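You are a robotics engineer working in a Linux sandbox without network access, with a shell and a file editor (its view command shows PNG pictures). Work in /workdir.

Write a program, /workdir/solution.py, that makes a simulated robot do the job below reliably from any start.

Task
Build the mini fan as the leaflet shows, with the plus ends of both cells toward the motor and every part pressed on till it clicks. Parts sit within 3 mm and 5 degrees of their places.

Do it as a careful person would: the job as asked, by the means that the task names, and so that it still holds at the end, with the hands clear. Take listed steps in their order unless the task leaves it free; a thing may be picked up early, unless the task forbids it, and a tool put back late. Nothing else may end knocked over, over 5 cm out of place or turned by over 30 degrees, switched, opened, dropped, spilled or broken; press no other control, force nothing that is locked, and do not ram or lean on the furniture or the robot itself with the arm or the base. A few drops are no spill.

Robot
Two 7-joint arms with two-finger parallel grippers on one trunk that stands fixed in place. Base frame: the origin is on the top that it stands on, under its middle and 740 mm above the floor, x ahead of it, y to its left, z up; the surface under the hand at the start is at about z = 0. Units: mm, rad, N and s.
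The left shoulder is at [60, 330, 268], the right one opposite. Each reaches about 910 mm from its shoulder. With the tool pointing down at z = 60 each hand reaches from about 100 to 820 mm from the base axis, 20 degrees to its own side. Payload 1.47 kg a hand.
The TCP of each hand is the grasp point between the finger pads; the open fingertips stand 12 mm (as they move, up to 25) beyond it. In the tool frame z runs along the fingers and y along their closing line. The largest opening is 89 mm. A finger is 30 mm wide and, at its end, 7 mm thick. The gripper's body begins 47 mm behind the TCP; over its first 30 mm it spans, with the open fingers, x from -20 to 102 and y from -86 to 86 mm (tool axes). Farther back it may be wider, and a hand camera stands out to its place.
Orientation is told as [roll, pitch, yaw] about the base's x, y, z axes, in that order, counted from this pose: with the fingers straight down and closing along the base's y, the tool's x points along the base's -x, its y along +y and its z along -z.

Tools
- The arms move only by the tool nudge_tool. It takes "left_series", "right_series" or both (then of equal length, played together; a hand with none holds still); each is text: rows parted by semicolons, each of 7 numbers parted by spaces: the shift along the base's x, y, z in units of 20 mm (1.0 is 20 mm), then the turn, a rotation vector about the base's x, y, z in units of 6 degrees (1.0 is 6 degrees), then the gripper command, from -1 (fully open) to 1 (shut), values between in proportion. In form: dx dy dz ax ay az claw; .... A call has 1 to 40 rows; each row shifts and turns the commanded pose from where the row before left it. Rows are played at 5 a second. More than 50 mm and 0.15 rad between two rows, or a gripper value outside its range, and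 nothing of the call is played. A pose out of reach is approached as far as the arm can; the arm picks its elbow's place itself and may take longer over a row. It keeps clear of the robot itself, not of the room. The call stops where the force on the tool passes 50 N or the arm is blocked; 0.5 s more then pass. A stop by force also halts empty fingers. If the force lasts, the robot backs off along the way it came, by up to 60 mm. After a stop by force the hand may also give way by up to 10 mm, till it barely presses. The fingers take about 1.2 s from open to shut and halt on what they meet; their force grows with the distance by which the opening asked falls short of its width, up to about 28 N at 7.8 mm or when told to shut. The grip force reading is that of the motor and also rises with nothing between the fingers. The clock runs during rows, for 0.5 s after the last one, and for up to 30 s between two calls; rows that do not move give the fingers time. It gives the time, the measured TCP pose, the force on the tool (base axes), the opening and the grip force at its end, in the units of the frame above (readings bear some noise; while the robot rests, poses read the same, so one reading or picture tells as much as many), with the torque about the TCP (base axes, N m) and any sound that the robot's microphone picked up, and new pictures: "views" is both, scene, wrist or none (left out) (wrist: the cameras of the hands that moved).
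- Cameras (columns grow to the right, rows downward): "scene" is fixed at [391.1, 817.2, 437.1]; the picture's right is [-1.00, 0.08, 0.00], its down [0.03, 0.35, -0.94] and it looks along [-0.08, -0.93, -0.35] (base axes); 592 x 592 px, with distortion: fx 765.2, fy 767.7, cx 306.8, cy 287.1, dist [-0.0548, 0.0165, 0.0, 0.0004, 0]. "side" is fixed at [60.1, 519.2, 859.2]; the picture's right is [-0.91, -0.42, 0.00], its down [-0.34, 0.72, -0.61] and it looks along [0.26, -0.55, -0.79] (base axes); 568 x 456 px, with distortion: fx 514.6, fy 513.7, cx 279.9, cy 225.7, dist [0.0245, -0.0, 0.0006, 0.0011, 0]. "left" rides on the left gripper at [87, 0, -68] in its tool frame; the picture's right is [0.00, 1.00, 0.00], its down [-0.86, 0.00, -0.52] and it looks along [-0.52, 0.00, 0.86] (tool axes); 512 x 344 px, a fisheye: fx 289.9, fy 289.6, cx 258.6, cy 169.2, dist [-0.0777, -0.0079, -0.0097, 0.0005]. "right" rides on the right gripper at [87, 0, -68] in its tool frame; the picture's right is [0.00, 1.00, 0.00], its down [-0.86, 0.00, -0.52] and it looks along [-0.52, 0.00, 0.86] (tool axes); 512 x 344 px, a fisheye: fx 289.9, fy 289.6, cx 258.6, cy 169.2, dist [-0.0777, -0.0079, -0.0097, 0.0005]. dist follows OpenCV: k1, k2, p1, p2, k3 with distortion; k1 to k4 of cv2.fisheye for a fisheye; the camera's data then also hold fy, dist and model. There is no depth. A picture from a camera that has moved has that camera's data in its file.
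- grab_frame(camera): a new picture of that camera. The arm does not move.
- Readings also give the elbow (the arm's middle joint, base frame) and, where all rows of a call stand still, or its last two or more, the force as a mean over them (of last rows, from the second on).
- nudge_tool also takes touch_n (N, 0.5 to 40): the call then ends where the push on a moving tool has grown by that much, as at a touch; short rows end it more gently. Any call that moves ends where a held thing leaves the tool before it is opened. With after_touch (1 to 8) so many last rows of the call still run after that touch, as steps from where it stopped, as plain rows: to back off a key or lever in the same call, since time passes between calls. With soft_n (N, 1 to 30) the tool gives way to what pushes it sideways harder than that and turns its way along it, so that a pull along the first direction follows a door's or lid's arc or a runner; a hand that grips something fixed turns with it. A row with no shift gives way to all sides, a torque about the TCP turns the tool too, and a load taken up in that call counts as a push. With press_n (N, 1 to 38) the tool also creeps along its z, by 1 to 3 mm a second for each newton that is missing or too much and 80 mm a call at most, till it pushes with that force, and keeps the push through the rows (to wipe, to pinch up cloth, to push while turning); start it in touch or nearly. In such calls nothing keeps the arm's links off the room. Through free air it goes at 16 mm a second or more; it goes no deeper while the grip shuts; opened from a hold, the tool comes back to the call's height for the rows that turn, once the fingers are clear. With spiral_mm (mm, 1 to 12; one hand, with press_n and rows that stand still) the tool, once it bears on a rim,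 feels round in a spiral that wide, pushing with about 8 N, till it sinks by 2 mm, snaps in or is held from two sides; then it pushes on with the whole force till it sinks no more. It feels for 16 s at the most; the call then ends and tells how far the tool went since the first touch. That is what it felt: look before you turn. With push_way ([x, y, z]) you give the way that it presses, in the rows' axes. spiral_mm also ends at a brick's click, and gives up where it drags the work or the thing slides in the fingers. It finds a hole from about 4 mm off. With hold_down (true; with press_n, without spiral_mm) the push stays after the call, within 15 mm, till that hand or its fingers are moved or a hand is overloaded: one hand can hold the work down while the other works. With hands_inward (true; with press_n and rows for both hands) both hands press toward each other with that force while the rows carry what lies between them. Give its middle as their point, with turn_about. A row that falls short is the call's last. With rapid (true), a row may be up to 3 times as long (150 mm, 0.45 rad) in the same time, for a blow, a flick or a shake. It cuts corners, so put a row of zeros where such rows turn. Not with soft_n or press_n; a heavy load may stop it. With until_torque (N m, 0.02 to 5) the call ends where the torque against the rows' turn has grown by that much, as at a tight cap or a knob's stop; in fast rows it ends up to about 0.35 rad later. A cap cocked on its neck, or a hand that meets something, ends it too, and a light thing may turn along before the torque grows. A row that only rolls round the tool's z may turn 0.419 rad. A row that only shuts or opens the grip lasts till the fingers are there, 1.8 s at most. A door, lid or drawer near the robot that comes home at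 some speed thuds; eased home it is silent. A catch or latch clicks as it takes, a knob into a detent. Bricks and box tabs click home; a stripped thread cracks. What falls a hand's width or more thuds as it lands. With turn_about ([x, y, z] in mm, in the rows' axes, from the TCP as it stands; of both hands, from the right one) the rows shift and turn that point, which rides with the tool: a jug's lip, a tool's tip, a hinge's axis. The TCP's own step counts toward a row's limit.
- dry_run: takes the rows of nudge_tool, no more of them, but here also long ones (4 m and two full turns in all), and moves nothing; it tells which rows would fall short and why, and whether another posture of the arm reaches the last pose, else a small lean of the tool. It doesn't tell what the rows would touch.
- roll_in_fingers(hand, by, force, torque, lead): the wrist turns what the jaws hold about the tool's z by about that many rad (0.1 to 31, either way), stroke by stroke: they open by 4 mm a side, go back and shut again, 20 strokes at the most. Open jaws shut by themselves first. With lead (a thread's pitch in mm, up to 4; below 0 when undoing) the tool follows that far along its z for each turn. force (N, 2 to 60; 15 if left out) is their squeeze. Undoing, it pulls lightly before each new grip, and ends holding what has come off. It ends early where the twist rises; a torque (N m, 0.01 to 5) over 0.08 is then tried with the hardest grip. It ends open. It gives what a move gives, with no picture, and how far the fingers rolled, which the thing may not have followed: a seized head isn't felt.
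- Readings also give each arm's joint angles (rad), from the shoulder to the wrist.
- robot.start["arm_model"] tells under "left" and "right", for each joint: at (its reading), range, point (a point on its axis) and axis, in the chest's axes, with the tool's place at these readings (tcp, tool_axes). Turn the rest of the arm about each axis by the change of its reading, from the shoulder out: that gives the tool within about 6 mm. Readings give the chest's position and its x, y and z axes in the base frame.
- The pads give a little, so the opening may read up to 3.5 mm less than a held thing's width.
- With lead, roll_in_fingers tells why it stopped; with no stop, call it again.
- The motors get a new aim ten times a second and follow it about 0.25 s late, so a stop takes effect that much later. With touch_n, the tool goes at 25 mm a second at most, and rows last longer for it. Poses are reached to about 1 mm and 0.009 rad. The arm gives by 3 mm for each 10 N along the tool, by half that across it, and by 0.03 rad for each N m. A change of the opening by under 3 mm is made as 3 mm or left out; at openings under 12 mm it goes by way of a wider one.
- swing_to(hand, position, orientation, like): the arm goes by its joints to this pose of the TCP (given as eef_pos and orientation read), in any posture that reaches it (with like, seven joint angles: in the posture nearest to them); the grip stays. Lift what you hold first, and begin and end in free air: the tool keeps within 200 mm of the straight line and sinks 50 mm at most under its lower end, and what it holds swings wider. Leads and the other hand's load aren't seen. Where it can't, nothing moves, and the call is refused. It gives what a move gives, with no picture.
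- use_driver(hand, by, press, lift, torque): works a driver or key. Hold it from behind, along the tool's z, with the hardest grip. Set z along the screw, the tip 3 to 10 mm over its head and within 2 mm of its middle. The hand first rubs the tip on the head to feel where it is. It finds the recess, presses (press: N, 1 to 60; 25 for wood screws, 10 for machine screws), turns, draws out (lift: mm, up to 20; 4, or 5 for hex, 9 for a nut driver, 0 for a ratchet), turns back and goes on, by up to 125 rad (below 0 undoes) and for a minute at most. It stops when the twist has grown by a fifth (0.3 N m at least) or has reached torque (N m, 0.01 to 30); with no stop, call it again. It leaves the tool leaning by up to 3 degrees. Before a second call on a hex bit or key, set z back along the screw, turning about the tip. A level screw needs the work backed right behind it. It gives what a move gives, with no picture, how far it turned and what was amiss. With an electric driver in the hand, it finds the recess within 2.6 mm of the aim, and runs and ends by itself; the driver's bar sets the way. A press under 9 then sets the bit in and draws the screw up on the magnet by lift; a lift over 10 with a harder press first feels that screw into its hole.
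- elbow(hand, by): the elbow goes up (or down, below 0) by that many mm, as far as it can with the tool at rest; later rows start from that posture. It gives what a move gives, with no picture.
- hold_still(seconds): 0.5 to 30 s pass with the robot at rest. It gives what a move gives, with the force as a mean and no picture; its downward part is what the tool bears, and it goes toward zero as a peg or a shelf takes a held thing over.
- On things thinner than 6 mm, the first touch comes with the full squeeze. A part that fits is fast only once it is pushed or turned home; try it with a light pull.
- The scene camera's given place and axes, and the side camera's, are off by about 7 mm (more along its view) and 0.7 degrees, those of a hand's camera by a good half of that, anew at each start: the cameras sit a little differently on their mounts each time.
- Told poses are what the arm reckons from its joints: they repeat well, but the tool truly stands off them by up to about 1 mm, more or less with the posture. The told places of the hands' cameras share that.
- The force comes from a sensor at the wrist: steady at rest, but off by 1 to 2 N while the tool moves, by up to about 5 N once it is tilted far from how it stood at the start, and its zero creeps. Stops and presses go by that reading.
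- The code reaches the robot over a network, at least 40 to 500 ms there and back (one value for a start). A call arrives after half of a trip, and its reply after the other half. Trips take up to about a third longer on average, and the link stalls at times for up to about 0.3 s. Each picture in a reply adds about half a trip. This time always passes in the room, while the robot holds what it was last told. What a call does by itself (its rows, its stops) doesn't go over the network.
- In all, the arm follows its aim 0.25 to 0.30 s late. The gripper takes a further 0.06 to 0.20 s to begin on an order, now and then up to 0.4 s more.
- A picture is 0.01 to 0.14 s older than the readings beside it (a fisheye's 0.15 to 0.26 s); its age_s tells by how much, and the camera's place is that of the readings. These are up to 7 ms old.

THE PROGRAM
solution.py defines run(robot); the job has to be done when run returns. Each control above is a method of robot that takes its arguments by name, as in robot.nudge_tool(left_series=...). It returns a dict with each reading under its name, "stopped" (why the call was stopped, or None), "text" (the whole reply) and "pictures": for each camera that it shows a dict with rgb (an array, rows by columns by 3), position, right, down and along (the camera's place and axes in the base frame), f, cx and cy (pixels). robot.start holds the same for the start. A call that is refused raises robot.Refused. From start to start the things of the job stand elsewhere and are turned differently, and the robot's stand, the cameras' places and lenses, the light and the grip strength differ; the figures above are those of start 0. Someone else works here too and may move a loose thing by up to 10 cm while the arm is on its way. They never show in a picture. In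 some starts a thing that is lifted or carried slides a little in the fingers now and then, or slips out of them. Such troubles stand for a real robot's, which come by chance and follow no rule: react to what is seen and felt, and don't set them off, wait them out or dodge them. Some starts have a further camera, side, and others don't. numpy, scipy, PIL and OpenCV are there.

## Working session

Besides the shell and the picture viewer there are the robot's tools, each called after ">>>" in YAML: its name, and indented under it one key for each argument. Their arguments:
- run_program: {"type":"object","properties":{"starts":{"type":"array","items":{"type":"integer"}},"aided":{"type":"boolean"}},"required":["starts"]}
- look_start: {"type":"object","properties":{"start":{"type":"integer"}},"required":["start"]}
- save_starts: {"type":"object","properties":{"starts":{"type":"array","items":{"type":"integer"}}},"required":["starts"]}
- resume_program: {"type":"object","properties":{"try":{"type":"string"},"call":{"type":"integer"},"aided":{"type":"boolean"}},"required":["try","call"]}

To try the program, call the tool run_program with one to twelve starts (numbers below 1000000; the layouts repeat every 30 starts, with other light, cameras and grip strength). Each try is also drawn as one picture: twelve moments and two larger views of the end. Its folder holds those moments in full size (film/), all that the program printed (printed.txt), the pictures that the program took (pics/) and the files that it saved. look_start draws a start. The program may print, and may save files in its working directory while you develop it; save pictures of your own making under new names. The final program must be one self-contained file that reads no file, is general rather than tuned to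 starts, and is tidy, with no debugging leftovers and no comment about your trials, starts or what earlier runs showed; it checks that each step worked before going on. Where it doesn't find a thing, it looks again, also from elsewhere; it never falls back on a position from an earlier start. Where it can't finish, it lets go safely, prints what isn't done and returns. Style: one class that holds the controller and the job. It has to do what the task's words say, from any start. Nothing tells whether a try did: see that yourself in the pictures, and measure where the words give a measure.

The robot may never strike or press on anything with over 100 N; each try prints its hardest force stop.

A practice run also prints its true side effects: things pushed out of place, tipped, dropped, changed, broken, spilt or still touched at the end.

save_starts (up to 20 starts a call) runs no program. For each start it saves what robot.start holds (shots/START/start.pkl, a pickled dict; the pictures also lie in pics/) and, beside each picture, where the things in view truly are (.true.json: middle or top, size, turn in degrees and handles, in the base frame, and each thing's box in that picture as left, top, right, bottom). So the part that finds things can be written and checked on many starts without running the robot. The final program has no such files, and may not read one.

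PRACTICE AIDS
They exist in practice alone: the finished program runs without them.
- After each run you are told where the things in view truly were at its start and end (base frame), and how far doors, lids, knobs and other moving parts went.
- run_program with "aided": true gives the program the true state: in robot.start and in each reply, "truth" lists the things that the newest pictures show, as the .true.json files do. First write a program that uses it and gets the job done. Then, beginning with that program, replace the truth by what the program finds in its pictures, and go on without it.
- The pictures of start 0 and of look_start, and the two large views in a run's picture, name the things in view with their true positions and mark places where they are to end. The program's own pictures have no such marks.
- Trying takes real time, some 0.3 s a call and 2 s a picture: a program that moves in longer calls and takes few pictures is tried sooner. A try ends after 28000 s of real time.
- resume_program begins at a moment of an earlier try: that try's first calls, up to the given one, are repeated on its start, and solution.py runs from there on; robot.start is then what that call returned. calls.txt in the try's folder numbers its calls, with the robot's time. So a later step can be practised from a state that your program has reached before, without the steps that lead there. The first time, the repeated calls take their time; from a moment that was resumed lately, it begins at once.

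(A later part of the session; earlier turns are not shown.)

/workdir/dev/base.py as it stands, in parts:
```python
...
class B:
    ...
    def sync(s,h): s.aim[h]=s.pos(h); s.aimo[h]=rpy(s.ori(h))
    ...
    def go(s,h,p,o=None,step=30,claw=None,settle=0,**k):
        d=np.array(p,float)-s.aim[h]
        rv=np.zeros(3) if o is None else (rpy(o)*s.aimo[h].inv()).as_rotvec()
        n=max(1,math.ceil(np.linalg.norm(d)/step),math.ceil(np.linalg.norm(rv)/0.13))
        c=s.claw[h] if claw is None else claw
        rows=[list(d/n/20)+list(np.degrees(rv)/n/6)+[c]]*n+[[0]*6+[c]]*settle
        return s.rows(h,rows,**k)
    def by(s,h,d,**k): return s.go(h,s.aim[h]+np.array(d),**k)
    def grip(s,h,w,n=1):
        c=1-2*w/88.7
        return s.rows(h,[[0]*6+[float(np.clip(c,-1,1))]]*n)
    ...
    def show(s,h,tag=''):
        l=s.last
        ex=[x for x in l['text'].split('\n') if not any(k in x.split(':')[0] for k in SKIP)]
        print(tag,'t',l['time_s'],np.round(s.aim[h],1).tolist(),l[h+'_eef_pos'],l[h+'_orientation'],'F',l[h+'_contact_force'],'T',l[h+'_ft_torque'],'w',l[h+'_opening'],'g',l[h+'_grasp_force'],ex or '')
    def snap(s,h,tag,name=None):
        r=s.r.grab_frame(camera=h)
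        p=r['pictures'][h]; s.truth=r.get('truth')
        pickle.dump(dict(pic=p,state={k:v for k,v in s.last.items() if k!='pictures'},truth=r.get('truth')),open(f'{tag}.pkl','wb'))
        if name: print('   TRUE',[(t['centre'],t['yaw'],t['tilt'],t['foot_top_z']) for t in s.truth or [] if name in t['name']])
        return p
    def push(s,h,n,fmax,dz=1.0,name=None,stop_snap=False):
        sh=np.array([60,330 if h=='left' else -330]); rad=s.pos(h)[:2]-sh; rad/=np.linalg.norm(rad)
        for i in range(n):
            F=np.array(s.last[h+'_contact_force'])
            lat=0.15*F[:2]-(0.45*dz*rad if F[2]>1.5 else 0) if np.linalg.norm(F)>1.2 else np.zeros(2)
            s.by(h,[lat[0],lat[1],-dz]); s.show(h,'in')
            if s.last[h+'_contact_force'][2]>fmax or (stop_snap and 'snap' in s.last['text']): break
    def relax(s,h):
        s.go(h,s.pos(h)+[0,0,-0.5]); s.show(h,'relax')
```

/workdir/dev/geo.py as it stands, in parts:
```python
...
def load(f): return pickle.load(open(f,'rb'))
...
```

View /workdir/m1.png

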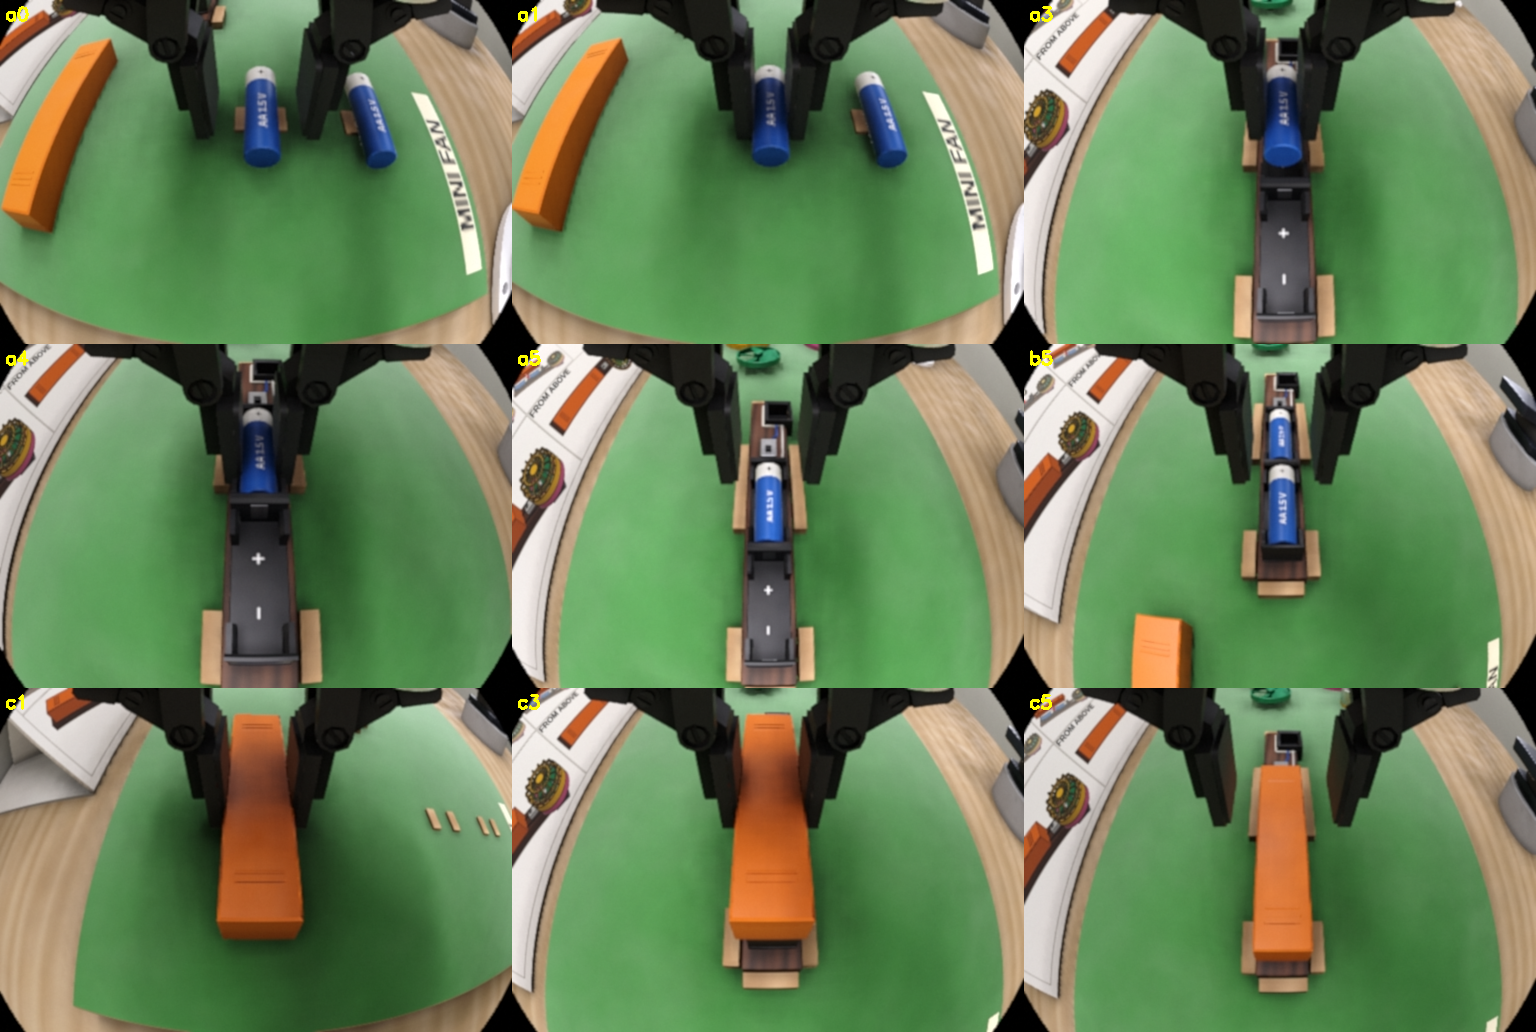

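```bash
cd /workdir; python3 -c "
import pickle,numpy as np
for s in (0,3,7):
  d=pickle.load(open(f'shots/{s}/start.pkl','rb'))
  print(s,[k for k in d.keys()] if s==0 else '')
  for h in ('left','right'):
    m=d['arm_model'][h]
    print(h, d[h+'_eef_pos'], d[h+'_orientation'],d[h+'_joint angles'])
    if s==0:
      for k,v in m.items():
        if isinstance(v,list) and isinstance(v[0],dict):
            for j in v: print('   ',j)
        else: print('  ',k,v)
"
python3 -c "
import pickle,numpy as np
for s in range(40):
  d=pickle.load(open(f'/workdir/shots/{s}/start.pkl','rb'))
  print(s,*[(d[h+'_eef_pos'],d[h+'_orientation'][2],np.round(d[h+'_joint angles'],1).tolist()) for h in ('left','right')],d['chest position'],d['arm_model']['left']['joints'][1]['point'] if 'joints' in d['arm_model']['left'] else '')
"
```

```text
0 ['stopped', 'text', 'time_s', 'left_eef_pos', 'left_orientation', 'left_contact_force', 'left_ft_torque', 'left_opening', 'left_grasp_force', 'left_joint angles', 'left_elbow', 'right_eef_pos', 'right_orientation', 'right_contact_force', 'right_ft_torque', 'right_opening', 'right_grasp_force', 'right_joint angles', 'right_elbow', 'chest position', 'chest axes', 'pictures', 'arm_model']
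left [475.0, 326.5, 281.7] [0.0, 0.0, 0.002] [-1.374, 1.161, 2.073, 2.014, -0.97, 1.801, -2.321]
   at [-1.37288, 1.16064, 2.07328, 2.01481, -0.97128, 1.80083, -2.32059]
   range [[-3.05433, 3.05433], [-2.02458, 2.05949], [-3.05433, 3.05433], [-0.05236, 3.15905], [-3.05433, 3.05433], [-1.65806, 3.10669], [-3.05433, 3.05433]]
   point [[60.0, 330.0, 0.0], [60.0, 330.0, 0.0], [112.8, 593.5, 116.9], [156.0, 574.5, 140.0], [423.5, 381.6, 260.6], [423.5, 381.6, 260.6], [475.3, 326.1, 163.5]]
   axis [[0.0, 0.0, -1.0], [-0.9805, 0.1967, 0.0], [-0.1804, -0.8992, -0.3987], [0.5409, 0.2479, -0.8038], [-0.6644, 0.7119, -0.2275], [0.7311, 0.6823, 0.0003], [0.0002, -0.0006, 1.0]]
   slides [False, False, False, False, False, False, False]
   tcp [475.3, 326.2, 13.7]
   tool_axes [[-1.0, -0.0011, 0.0002], [-0.0011, 1.0, 0.0006], [-0.0002, 0.0006, -1.0]]
right [494.2, -113.6, 266.5] [0.0, 0.0, 0.0] [0.274, 0.028, 0.19, 1.897, -0.005, 1.216, -2.676]
   at [0.27332, 0.0281, 0.19076, 1.8977, -0.00559, 1.21562, -2.67594]
   range [[-3.05433, 3.05433], [-2.02458, 2.05949], [-3.05433, 3.05433], [-0.05236, 3.15905], [-3.05433, 3.05433], [-1.65806, 3.10669], [-3.05433, 3.05433]]
   point [[60.0, -330.0, 0.0], [60.0, -330.0, 0.0], [67.9, -327.8, 292.9], [114.8, -304.3, 291.5], [426.0, -148.3, 245.3], [426.0, -148.3, 245.3], [494.0, -114.1, 148.4]]
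   axis [[0.0, 0.0, 1.0], [-0.2699, 0.9629, 0.0], [0.027, 0.0076, 0.9996], [-0.4475, 0.8942, 0.0053], [0.8379, 0.4214, -0.347], [-0.4493, 0.8934, 0.0], [0.0007, 0.0004, -1.0]]
   slides [False, False, False, False, False, False, False]
   tcp [494.1, -114.0, -1.4]
   tool_axes [[-1.0, -0.0003, -0.0007], [-0.0003, 1.0, 0.0004], [0.0007, 0.0004, -1.0]]
3 
left [392.9, 460.5, 289.5] [-0.002, 0.0, 0.002] [-0.791, -0.442, 0.346, 2.262, 0.152, 1.3, 2.627]
right [533.4, -21.6, 285.6] [0.0, 0.0, -0.002] [0.209, 0.33, 0.452, 1.487, -0.147, 1.358, -2.47]
7 
left [396.1, 240.2, 321.5] [-0.003, -0.004, -0.002] [1.433, -0.77, -0.81, 2.169, -0.529, 1.559, -2.351]
right [374.1, -115.9, 308.1] [0.002, 0.002, 0.002] [0.979, -0.358, -0.323, 2.147, -0.112, 1.337, -2.44]
0 ([475.0, 326.5, 281.7], 0.002, [-1.4, 1.2, 2.1, 2.0, -1.0, 1.8, -2.3]) ([494.2, -113.6, 266.5], 0.0, [0.3, 0.0, 0.2, 1.9, -0.0, 1.2, -2.7]) [-0.0, -0.1, 268.0] 
1 ([380.0, 264.2, 317.0], 0.0, [1.4, -0.9, -0.8, 2.2, -0.6, 1.6, -2.3]) ([378.6, -100.0, 329.8], 0.002, [0.8, -0.3, -0.2, 2.0, -0.1, 1.4, -2.5]) [0.1, -0.0, 268.0] 
2 ([403.5, 226.4, 273.7], 0.002, [1.4, -0.7, -0.9, 2.3, -0.5, 1.4, -2.4]) ([505.7, -90.9, 269.5], 0.0, [0.1, 0.1, 0.4, 1.8, -0.0, 1.2, -2.6]) [-0.2, -0.0, 267.9] 
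3 ([392.9, 460.5, 289.5], 0.002, [-0.8, -0.4, 0.3, 2.3, 0.2, 1.3, 2.6]) ([533.4, -21.6, 285.6], -0.002, [0.2, 0.3, 0.5, 1.5, -0.1, 1.4, -2.5]) [0.0, 0.1, 268.1] 
4 ([368.0, 133.7, 370.5], 0.002, [0.8, -0.4, -0.2, 2.0, -0.1, 1.5, -2.5]) ([404.3, -225.5, 269.7], 0.0, [1.3, -0.6, -0.8, 2.3, -0.5, 1.3, -2.4]) [-0.1, -0.1, 268.0] 
5 ([370.4, 127.3, 314.6], 0.003, [1.1, -0.4, -0.4, 2.2, -0.2, 1.4, -2.4]) ([421.5, -191.0, 304.5], 0.0, [1.4, -0.5, -0.8, 2.1, -0.4, 1.4, -2.4]) [0.1, 0.1, 268.0] 
6 ([412.9, 209.1, 295.6], 0.002, [0.7, -0.4, -0.3, 2.2, -0.1, 1.3, -2.7]) ([369.5, -129.6, 357.4], 0.002, [1.0, -0.4, -0.4, 2.0, -0.1, 1.5, -2.4]) [0.0, 0.1, 267.9] 
7 ([396.1, 240.2, 321.5], -0.002, [1.4, -0.8, -0.8, 2.2, -0.5, 1.6, -2.4]) ([374.1, -115.9, 308.1], 0.002, [1.0, -0.4, -0.3, 2.1, -0.1, 1.3, -2.4]) [-0.0, 0.1, 268.0] 
8 ([469.5, 358.4, 288.6], 0.002, [1.4, -0.7, -1.1, 2.1, -0.7, 1.5, -2.6]) ([459.4, -57.2, 344.1], 0.0, [0.5, 0.0, 0.1, 1.7, -0.0, 1.4, -2.5]) [0.0, -0.0, 268.2] 
9 ([349.3, 177.6, 354.7], 0.002, [0.9, -0.5, -0.3, 2.1, -0.2, 1.5, -2.5]) ([367.2, -135.6, 367.3], 0.0, [1.0, -0.4, -0.3, 2.0, -0.1, 1.5, -2.4]) [0.1, 0.1, 268.0] 
10 ([418.9, 197.6, 299.9], 0.0, [0.7, -0.3, -0.3, 2.2, -0.1, 1.3, -2.7]) ([355.1, -164.6, 365.2], 0.002, [1.1, -0.5, -0.4, 2.1, -0.2, 1.5, -2.4]) [-0.0, 0.2, 267.8] 
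11 ([382.9, 259.7, 286.0], 0.0, [1.4, -0.9, -0.8, 2.3, -0.6, 1.5, -2.3]) ([376.8, -107.2, 369.7], 0.002, [1.0, -0.3, -0.3, 1.9, -0.1, 1.5, -2.4]) [0.0, -0.1, 268.0] 
12 ([374.7, 272.3, 303.0], 0.002, [1.2, -0.8, -0.7, 2.3, -0.5, 1.5, -2.4]) ([372.3, -121.0, 344.0], 0.002, [1.1, -0.4, -0.4, 2.1, -0.1, 1.4, -2.4]) [0.0, 0.0, 268.1] 
13 ([384.3, 257.3, 310.9], 0.0, [1.3, -0.8, -0.7, 2.2, -0.5, 1.5, -2.4]) ([376.9, -105.4, 309.8], 0.002, [0.8, -0.3, -0.2, 2.1, -0.1, 1.3, -2.5]) [-0.1, -0.2, 267.9] 
14 ([412.8, 210.3, 309.5], 0.002, [1.5, -0.6, -0.9, 2.1, -0.5, 1.5, -2.4]) ([378.2, -102.1, 343.2], 0.0, [0.8, -0.3, -0.2, 2.0, -0.1, 1.4, -2.5]) [-0.1, -0.2, 268.1] 
15 ([375.4, 270.4, 296.6], 0.0, [0.8, -0.6, -0.4, 2.3, -0.2, 1.4, -2.7]) ([461.9, -24.7, 329.9], -0.002, [0.5, 0.1, 0.2, 1.6, -0.0, 1.4, -2.5]) [-0.0, 0.1, 268.1] 
16 ([329.0, 210.9, 369.5], 0.0, [1.1, -0.7, -0.4, 2.2, -0.3, 1.6, -2.4]) ([377.7, -105.5, 300.9], 0.002, [0.8, -0.3, -0.2, 2.1, -0.1, 1.3, -2.5]) [-0.2, 0.1, 268.1] 
17 ([385.2, 256.5, 284.9], 0.002, [1.2, -0.7, -0.7, 2.3, -0.4, 1.4, -2.5]) ([450.8, -104.7, 283.1], 0.002, [0.5, -0.1, 0.0, 2.0, 0.0, 1.2, -2.6]) [-0.1, -0.1, 268.0] 
18 ([347.0, 183.3, 346.2], 0.005, [1.1, -0.6, -0.4, 2.2, -0.2, 1.5, -2.4]) ([383.3, -82.4, 354.1], 0.0, [0.8, -0.2, -0.1, 1.9, -0.0, 1.4, -2.5]) [-0.0, 0.2, 268.0] 
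19 ([355.0, 165.1, 348.0], 0.0, [1.1, -0.5, -0.4, 2.1, -0.2, 1.5, -2.4]) ([378.6, -102.7, 319.2], 0.0, [0.8, -0.3, -0.2, 2.1, -0.1, 1.4, -2.5]) [0.2, 0.0, 268.0] 
20 ([409.1, 217.3, 276.0], 0.0, [1.4, -0.7, -0.9, 2.2, -0.5, 1.4, -2.4]) ([445.5, -126.1, 289.6], 0.0, [0.8, -0.2, -0.3, 2.0, -0.0, 1.3, -2.6]) [0.0, -0.2, 268.2] 
21 ([413.6, 408.7, 302.0], -0.002, [-0.7, -0.4, 0.4, 2.2, 0.2, 1.3, 2.8]) ([462.6, -9.3, 357.7], 0.0, [0.5, 0.1, 0.2, 1.5, -0.0, 1.5, -2.4]) [-0.1, -0.1, 268.1] 
22 ([396.5, 238.8, 280.3], 0.002, [0.6, -0.5, -0.3, 2.3, -0.1, 1.3, -2.7]) ([373.6, -116.7, 321.2], 0.002, [0.8, -0.3, -0.2, 2.1, -0.1, 1.4, -2.5]) [0.1, -0.0, 268.0] 
23 ([431.7, 295.3, 263.9], 0.0, [1.2, -0.6, -0.9, 2.3, -0.5, 1.3, -2.6]) ([456.3, -80.7, 264.5], -0.002, [0.5, -0.0, 0.1, 2.0, 0.0, 1.2, -2.6]) [-0.1, -0.1, 268.1] 
24 ([415.2, 412.8, 346.9], 0.0, [-0.7, -0.4, 0.3, 2.1, 0.1, 1.5, 2.8]) ([462.3, -18.8, 274.4], 0.0, [0.5, 0.1, 0.2, 1.8, -0.0, 1.3, -2.5]) [0.0, -0.1, 267.8] 
25 ([387.6, 55.9, 285.9], 0.002, [0.6, -0.2, 0.1, 2.1, 0.0, 1.3, -2.5]) ([398.8, -234.7, 285.5], 0.0, [1.3, -0.7, -0.8, 2.3, -0.5, 1.4, -2.4]) [-0.1, -0.2, 267.8] 
26 ([413.4, 209.4, 282.3], 0.003, [0.8, -0.4, -0.4, 2.2, -0.2, 1.3, -2.7]) ([378.5, -101.4, 329.0], 0.0, [0.9, -0.3, -0.2, 2.1, -0.1, 1.4, -2.5]) [0.1, -0.0, 268.0] 
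27 ([352.8, 170.1, 359.4], 0.0, [0.9, -0.5, -0.3, 2.1, -0.2, 1.5, -2.5]) ([371.2, -125.8, 310.3], -0.002, [0.9, -0.4, -0.2, 2.2, -0.1, 1.3, -2.5]) [-0.0, -0.1, 268.1] 
28 ([371.0, 278.2, 309.1], 0.0, [0.7, -0.6, -0.4, 2.3, -0.2, 1.4, -2.8]) ([460.7, -44.3, 362.8], 0.0, [0.5, 0.1, 0.1, 1.6, -0.0, 1.5, -2.5]) [0.2, -0.0, 268.2] 
29 ([389.4, 250.7, 372.1], 0.002, [1.3, -0.7, -0.7, 2.0, -0.4, 1.7, -2.4]) ([384.1, -75.1, 341.3], 0.0, [0.7, -0.2, -0.1, 2.0, -0.0, 1.4, -2.5]) [-0.0, -0.1, 268.0] 
30 ([394.9, 240.7, 289.1], 0.0, [1.3, -0.7, -0.8, 2.3, -0.5, 1.4, -2.4]) ([384.7, -72.0, 367.2], 0.001, [0.7, -0.2, -0.0, 1.9, -0.0, 1.5, -2.5]) [0.1, 0.1, 268.1] 
31 ([412.6, 209.0, 298.1], 0.0, [1.4, -0.6, -0.8, 2.2, -0.4, 1.4, -2.4]) ([383.3, -80.9, 326.3], 0.002, [0.8, -0.2, -0.1, 2.0, -0.0, 1.4, -2.5]) [-0.1, -0.0, 268.1] 
32 ([379.5, 265.3, 306.9], 0.0, [1.4, -0.9, -0.8, 2.3, -0.6, 1.6, -2.3]) ([382.6, -83.4, 344.9], 0.0, [0.8, -0.2, -0.1, 2.0, -0.0, 1.4, -2.5]) [0.0, -0.1, 268.1] 
33 ([320.3, 376.3, 363.8], 0.002, [-0.9, -0.8, 0.4, 2.2, 0.3, 1.7, 2.6]) ([462.0, -26.7, 349.3], 0.0, [0.5, 0.1, 0.2, 1.6, -0.0, 1.5, -2.5]) [-0.0, 0.2, 268.0] 
34 ([363.4, 145.9, 360.1], 0.0, [0.8, -0.4, -0.2, 2.1, -0.1, 1.5, -2.5]) ([436.0, -154.6, 277.9], 0.0, [1.4, -0.3, -0.9, 2.1, -0.3, 1.3, -2.5]) [0.1, -0.1, 267.9] 
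35 ([374.4, 115.1, 366.0], 0.0, [1.1, -0.3, -0.4, 2.0, -0.1, 1.5, -2.4]) ([372.6, -121.2, 334.0], 0.002, [1.1, -0.4, -0.4, 2.1, -0.1, 1.4, -2.4]) [0.0, -0.0, 268.0] 
36 ([404.3, 226.1, 334.3], 0.0, [1.5, -0.7, -0.8, 2.1, -0.5, 1.6, -2.4]) ([385.1, -72.3, 353.0], 0.0, [0.6, -0.2, 0.0, 1.9, 0.0, 1.4, -2.5]) [-0.1, 0.1, 267.9] 
37 ([344.0, 186.5, 349.3], 0.0, [0.9, -0.6, -0.3, 2.2, -0.2, 1.5, -2.5]) ([434.4, -159.7, 294.0], 0.0, [1.5, -0.4, -0.9, 2.1, -0.3, 1.3, -2.4]) [-0.0, -0.1, 268.1] 
38 ([253.2, 681.0, 365.0], 0.0, [-1.6, -0.3, 0.5, 1.9, 0.1, 1.5, 2.0]) ([462.6, -1.3, 358.2], 0.0, [0.5, 0.2, 0.2, 1.5, -0.0, 1.5, -2.4]) [0.1, -0.1, 267.8] 
39 ([416.0, 203.8, 276.7], 0.002, [1.5, -0.6, -0.9, 2.2, -0.5, 1.4, -2.4]) ([446.5, -121.3, 280.3], 0.003, [0.7, -0.1, -0.2, 2.0, -0.0, 1.2, -2.6]) [-0.0, 0.0, 267.9] 
```

```bash
cd /workdir; python3 -c "
import json,glob
for s in range(30):
  T={}
  for f in glob.glob(f'shots/{s}/pics/*.true.json'):
    d=json.load(open(f))
    for t in (d if isinstance(d,list) else d.get('things',d)): T[t['name']]=t
  print(s,T['mini fan board']['centre'][:2],T.get('mini fan leaflet',{}).get('centre'),[n for n in T if not any(k in n for k in ('fan','guard','cell','cover'))])
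"
```

```text
0 [300.0, 25.0] [580.0, -24.0, 133.0] []
1 [350.0, 25.0] [629.0, -9.0, 133.0] []
2 [350.0, 25.0] [623.0, 23.0, 133.0] []
3 [350.0, 125.0] [626.0, 144.0, 133.0] []
4 [300.0, -25.0] [568.0, -94.0, 133.0] []
5 [350.0, -25.0] [626.0, -18.0, 133.0] []
6 [350.0, 25.0] [615.0, 11.0, 133.0] []
7 [350.0, 25.0] [630.0, 54.0, 133.0] []
8 [300.0, 75.0] [581.0, 119.0, 133.0] []
9 [350.0, 25.0] [628.0, 94.0, 133.0] []
10 [350.0, -25.0] [618.0, -61.0, 133.0] []
11 [350.0, 25.0] [613.0, 21.0, 133.0] []
12 [350.0, 25.0] [625.0, 76.0, 133.0] []
13 [300.0, 25.0] [572.0, 36.0, 133.0] []
14 [350.0, 25.0] [619.0, 40.0, 133.0] []
15 [300.0, 75.0] [566.0, 85.0, 133.0] []
16 [350.0, 25.0] [620.0, 63.0, 133.0] []
17 [350.0, 25.0] [631.0, 63.0, 133.0] []
18 [350.0, 25.0] [617.0, 50.0, 133.0] []
19 [350.0, 25.0] [615.0, -14.0, 133.0] []
20 [350.0, 25.0] [619.0, 31.0, 133.0] []
21 [350.0, 125.0] [620.0, 167.0, 133.0] []
22 [350.0, 25.0] [623.0, 43.0, 133.0] []
23 [350.0, 25.0] [627.0, 57.0, 133.0] []
24 [350.0, 125.0] [620.0, 146.0, 133.0] []
25 [350.0, -75.0] [617.0, -112.0, 133.0] []
26 [300.0, 25.0] [581.0, 40.0, 133.0] []
27 [350.0, 25.0] [631.0, 6.0, 133.0] []
28 [350.0, 75.0] [624.0, 93.0, 133.0] []
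29 [350.0, 25.0] [626.0, 49.0, 133.0] []
```

View /workdir/runs/011_start0/film.png

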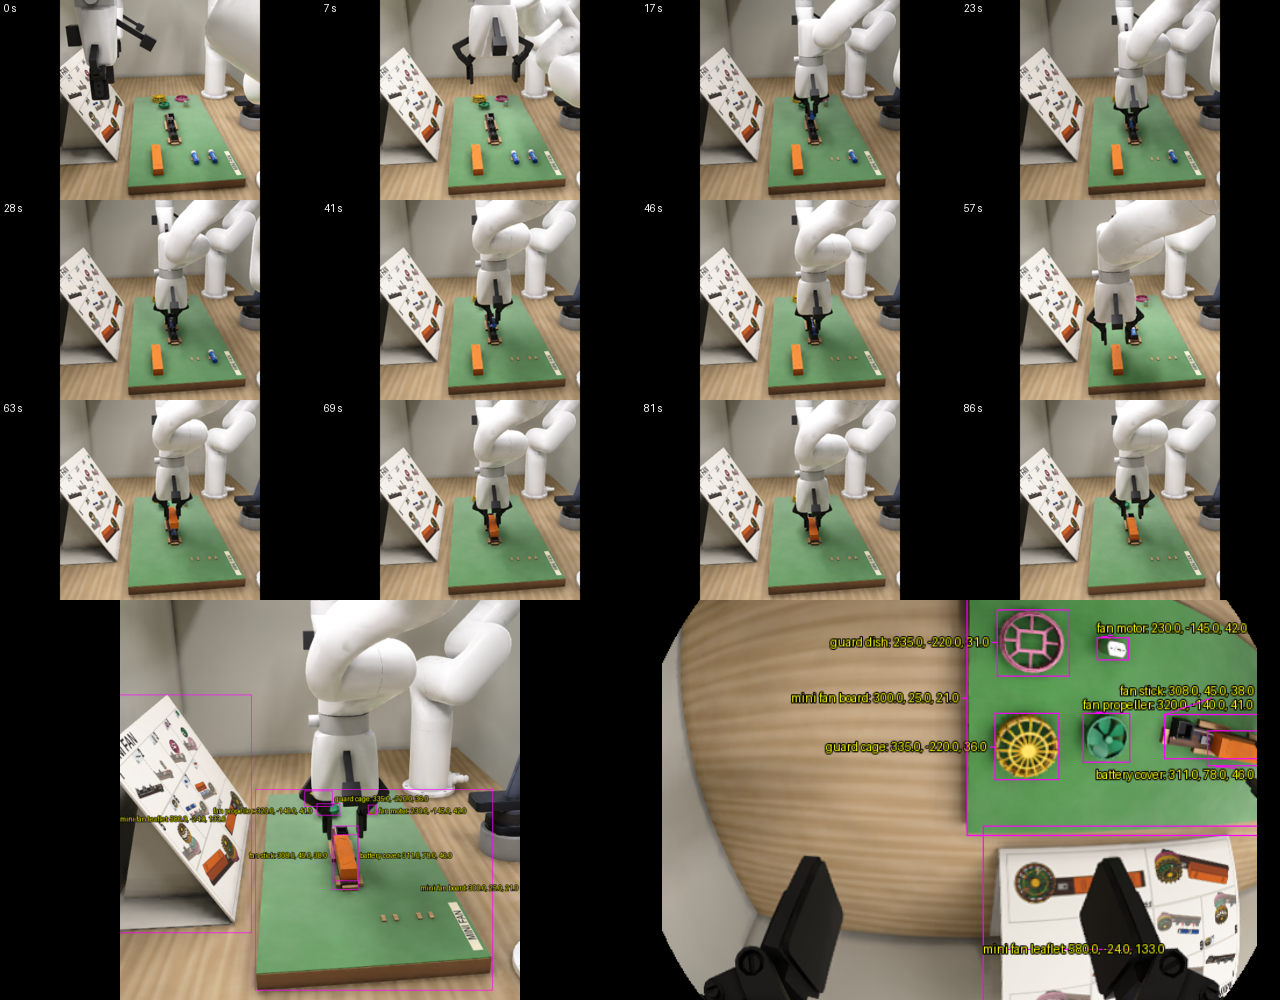

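```bash
cd /workdir; cat dev/base.py > solution.py; cat >> solution.py <<'EOF'
def run(robot):
    b=B(robot)
    b.go('right',[300,-280,260])
    h='left'; Y=-Q
    b.last=robot.swing_to(hand=h,position=[330,280,280],orientation=[0,0,Y],like=[0.2,-0.6,0,2.3,0,1.3,-1.4]); b.sync(h); b.show(h,'swing'); print(b.last['left_joint angles'],b.last['left_elbow'])
    for z in (160,130,110,90,54):
        for p in ([215,280],[215,330],[180,260]):
            d=(np.array(p+[z])-b.aim[h])/20
            r=robot.dry_run(left_series='%f %f %f 0 0 0 -1'%tuple(d)); print(p,z,r['text'][:300])
    for k,(x,yb) in enumerate([(265,50.7),(215,106.7)]):
        t='ab'[k]
        b.go(h,[x,230,110],[0,0,Y],claw=0.2); b.show(h,'above'); print(b.last['left_joint angles'],b.last['left_elbow'])
        b.go(h,[x,230,54],step=15); b.show(h,'down'); b.snap(h,t+'0','cell')
        b.grip(h,0); b.show(h,'grip'); b.snap(h,t+'1','cell')
        b.by(h,[0,0,50]); b.show(h,'lift');b.snap(h,t+'2','cell')
        b.go(h,[310,yb,104]); b.show(h,'over'); print(b.last['left_joint angles'],b.last['left_elbow'])
        b.go(h,[310,yb,78]); b.show(h,'over'); b.snap(h,t+'3','cell')
        b.push(h,30,16,stop_snap=True)
        b.snap(h,t+'4','cell')
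        b.push(h,6,14)
        b.snap(h,t+'4','cell')
        b.relax(h)
        b.grip(h,26); b.show(h,'open')
        b.by(h,[0,0,30]); b.show(h,'lift'); b.snap(h,t+'5','cell')
        b.grip(h,0); b.go(h,[310,yb,79]); b.push(h,14,22); b.snap(h,t+'6','cell'); b.relax(h); b.by(h,[0,0,30]); b.snap(h,t+'7','cell')
    b.go(h,[370,230,110],[0,0,Y],claw=-0.1); b.show(h,'above')
    b.go(h,[370,230,56],step=15); b.show(h,'down'); b.snap(h,'c0','cover')
    b.grip(h,0); b.show(h,'grip'); b.snap(h,'c1','cover')
    b.by(h,[0,0,50]); b.show(h,'lift')
    b.go(h,[310,78.7,106]); b.show(h,'over')
    b.go(h,[310,78.7,88]); b.show(h,'over'); b.snap(h,'c3','cover')
    b.go(h,[310,78.7,70],step=3); b.show(h,'over')
    b.push(h,25,32,stop_snap=True)
    b.snap(h,'c4','cover')
    b.relax(h)
    b.grip(h,42); b.show(h,'open')
    b.by(h,[0,0,40]); b.show(h,'lift'); b.snap(h,'c5','cover')
    b.grip(h,0); b.go(h,[310,78.7,84]); b.push(h,25,36); b.snap(h,'c6','cover'); b.relax(h); b.by(h,[0,0,30]); b.snap(h,'c7','cover')
EOF
```

```text
(no output)
```

>>> run_program:
  starts: [0]
  aided: true

```text
start 0: the program ran to its end; ended at 142 s after 180 calls; force stops 0; side effects: none; picture: runs/012_start0/film.png
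truly, at the start (base frame, mm): fan motor middle [230.0, -145.0, 42.0], turned -90.0 degrees; guard dish middle [235.0, -220.0, 31.0], turned -90.0 degrees; fan propeller middle [320.0, -140.0, 41.0], turned -90.0 degrees; guard cage middle [335.0, -220.0, 36.0], turned -90.0 degrees; blue cell middle [215.0, 230.0, 32.0], turned -90.0 degrees; blue cell middle [265.0, 230.0, 32.0], turned -90.0 degrees; battery cover middle [370.0, 230.0, 35.0], turned -90.0 degrees; mini fan leaflet middle [580.0, -24.0, 133.0], turned -90.0 degrees; fan stick middle [307.0, 45.0, 38.0], turned -90.0 degrees; mini fan board middle [300.0, 25.0, 21.0], turned -90.0 degrees
truly, at the end (base frame, mm): fan motor middle [230.0, -145.0, 42.0], turned -90.0 degrees; guard dish middle [235.0, -220.0, 31.0], turned -90.0 degrees; fan propeller middle [320.0, -140.0, 41.0], turned -90.0 degrees; guard cage middle [335.0, -220.0, 36.0], turned -90.0 degrees; blue cell middle [310.0, 50.0, 44.0], turned -91.0 degrees; battery cover middle [310.0, 78.0, 45.0], turned -90.0 degrees; fan stick middle [308.0, 45.0, 38.0], turned -90.0 degrees; mini fan board middle [300.0, 25.0, 21.0], turned -90.0 degrees; mini fan leaflet middle [580.0, -24.0, 133.0], turned -90.0 degrees
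309.8, 78.9, 80.0] [0.002, -0.004, 1.569] F [0.3, -0.4, 0.0] T [0.07, 0.04, 0.01] w 0.0 g 22.3 
in t 126.5 [310.0, 78.7, 80.0] [309.8, 79.0, 80.0] [0.002, -0.004, 1.569] F [0.3, -0.4, -0.1] T [0.06, 0.04, 0.01] w 0.0 g 22.7 
in t 127.4 [310.0, 78.7, 79.0] [310.0, 79.0, 79.1] [0.002, -0.004, 1.569] F [-0.4, 0.9, 3.4] T [0.06, 0.04, 0.0] w 0.0 g 21.5 
in t 128.2 [309.6, 79.2, 78.0] [310.0, 79.1, 79.0] [0.0, -0.002, 1.569] F [0.4, -0.4, 4.5] T [0.02, 0.02, 0.01] w 0.0 g 22.1 
in t 129.1 [309.4, 79.4, 77.0] [310.0, 79.0, 78.9] [0.0, -0.002, 1.569] F [-0.3, 1.1, 8.0] T [0.08, 0.03, 0.02] w 0.0 g 22.2 
in t 130.0 [309.0, 79.9, 76.0] [310.0, 79.0, 78.9] [0.0, -0.002, 1.569] F [-0.3, 0.9, 7.8] T [0.08, 0.04, 0.0] w 0.0 g 21.7 
in t 130.8 [308.6, 80.4, 75.0] [310.0, 79.1, 78.9] [-0.002, 0.0, 1.569] F [0.5, -0.4, 9.4] T [0.04, 0.03, 0.01] w 0.0 g 21.8 
in t 131.6 [308.4, 80.6, 74.0] [310.0, 79.1, 78.8] [-0.002, 0.0, 1.569] F [-0.4, 0.7, 12.4] T [0.08, 0.04, 0.0] w 0.0 g 22.0 
in t 132.4 [308.0, 81.0, 73.0] [310.1, 79.1, 78.7] [0.0, 0.0, 1.569] F [-1.4, 2.0, 16.0] T [0.12, 0.06, 0.0] w 0.0 g 22.0 
in t 133.3 [307.5, 81.7, 72.0] [310.1, 79.1, 78.7] [-0.004, 0.002, 1.569] F [-0.4, 0.5, 17.4] T [0.1, 0.06, 0.0] w 0.0 g 22.2 
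in t 134.1 [307.1, 82.0, 71.0] [310.1, 79.1, 78.6] [-0.002, 0.002, 1.569] F [-1.4, 1.6, 20.7] T [0.14, 0.08, 0.0] w 0.0 g 22.1 
in t 134.9 [306.6, 82.6, 70.0] [310.0, 79.2, 78.6] [-0.005, 0.004, 1.569] F [-0.5, 0.2, 22.1] T [0.11, 0.05, 0.0] w 0.0 g 21.8 
in t 135.7 [306.2, 83.0, 69.0] [310.2, 78.7, 78.6] [-0.003, 0.004, 1.569] F [-1.6, 1.4, 25.4] T [0.14, 0.07, 0.0] w 0.0 g 21.9 
in t 136.6 [305.6, 83.5, 68.0] [310.1, 78.7, 78.6] [-0.007, 0.005, 1.569] F [-1.1, 0.1, 27.0] T [0.12, 0.04, 0.01] w 0.0 g 21.9 
in t 137.4 [305.2, 83.8, 67.0] [310.0, 78.7, 78.6] [-0.009, 0.005, 1.569] F [0.4, 0.8, 29.1] T [0.17, 0.02, -0.02] w 0.0 g 22.1 
in t 138.2 [304.9, 84.3, 66.0] [310.0, 78.7, 78.5] [-0.009, 0.003, 1.569] F [-0.9, 2.1, 32.6] T [0.21, 0.03, -0.01] w 0.0 g 22.1 
in t 139.1 [304.4, 84.9, 65.0] [310.1, 78.7, 78.5] [-0.009, 0.005, 1.569] F [-2.0, 1.3, 35.0] T [0.18, 0.05, 0.01] w 0.0 g 22.2 
in t 139.9 [303.8, 85.4, 64.0] [310.0, 78.7, 78.5] [-0.01, 0.005, 1.569] F [-1.3, 2.4, 37.4] T [0.2, 0.02, -0.01] w 0.0 g 22.1 
   TRUE [([310.0, 78.0, 45.0], -90.0, 0, [35.0, 55.0])]
relax t 140.8 [310.0, 78.7, 78.0] [310.1, 78.6, 79.1] [0.0, -0.004, 1.569] F [0.6, 1.4, 4.5] T [0.05, 0.03, 0.01] w 0.0 g 21.9 
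   TRUE [([310.0, 78.0, 45.0], -90.0, 0, [35.0, 55.0])]
```

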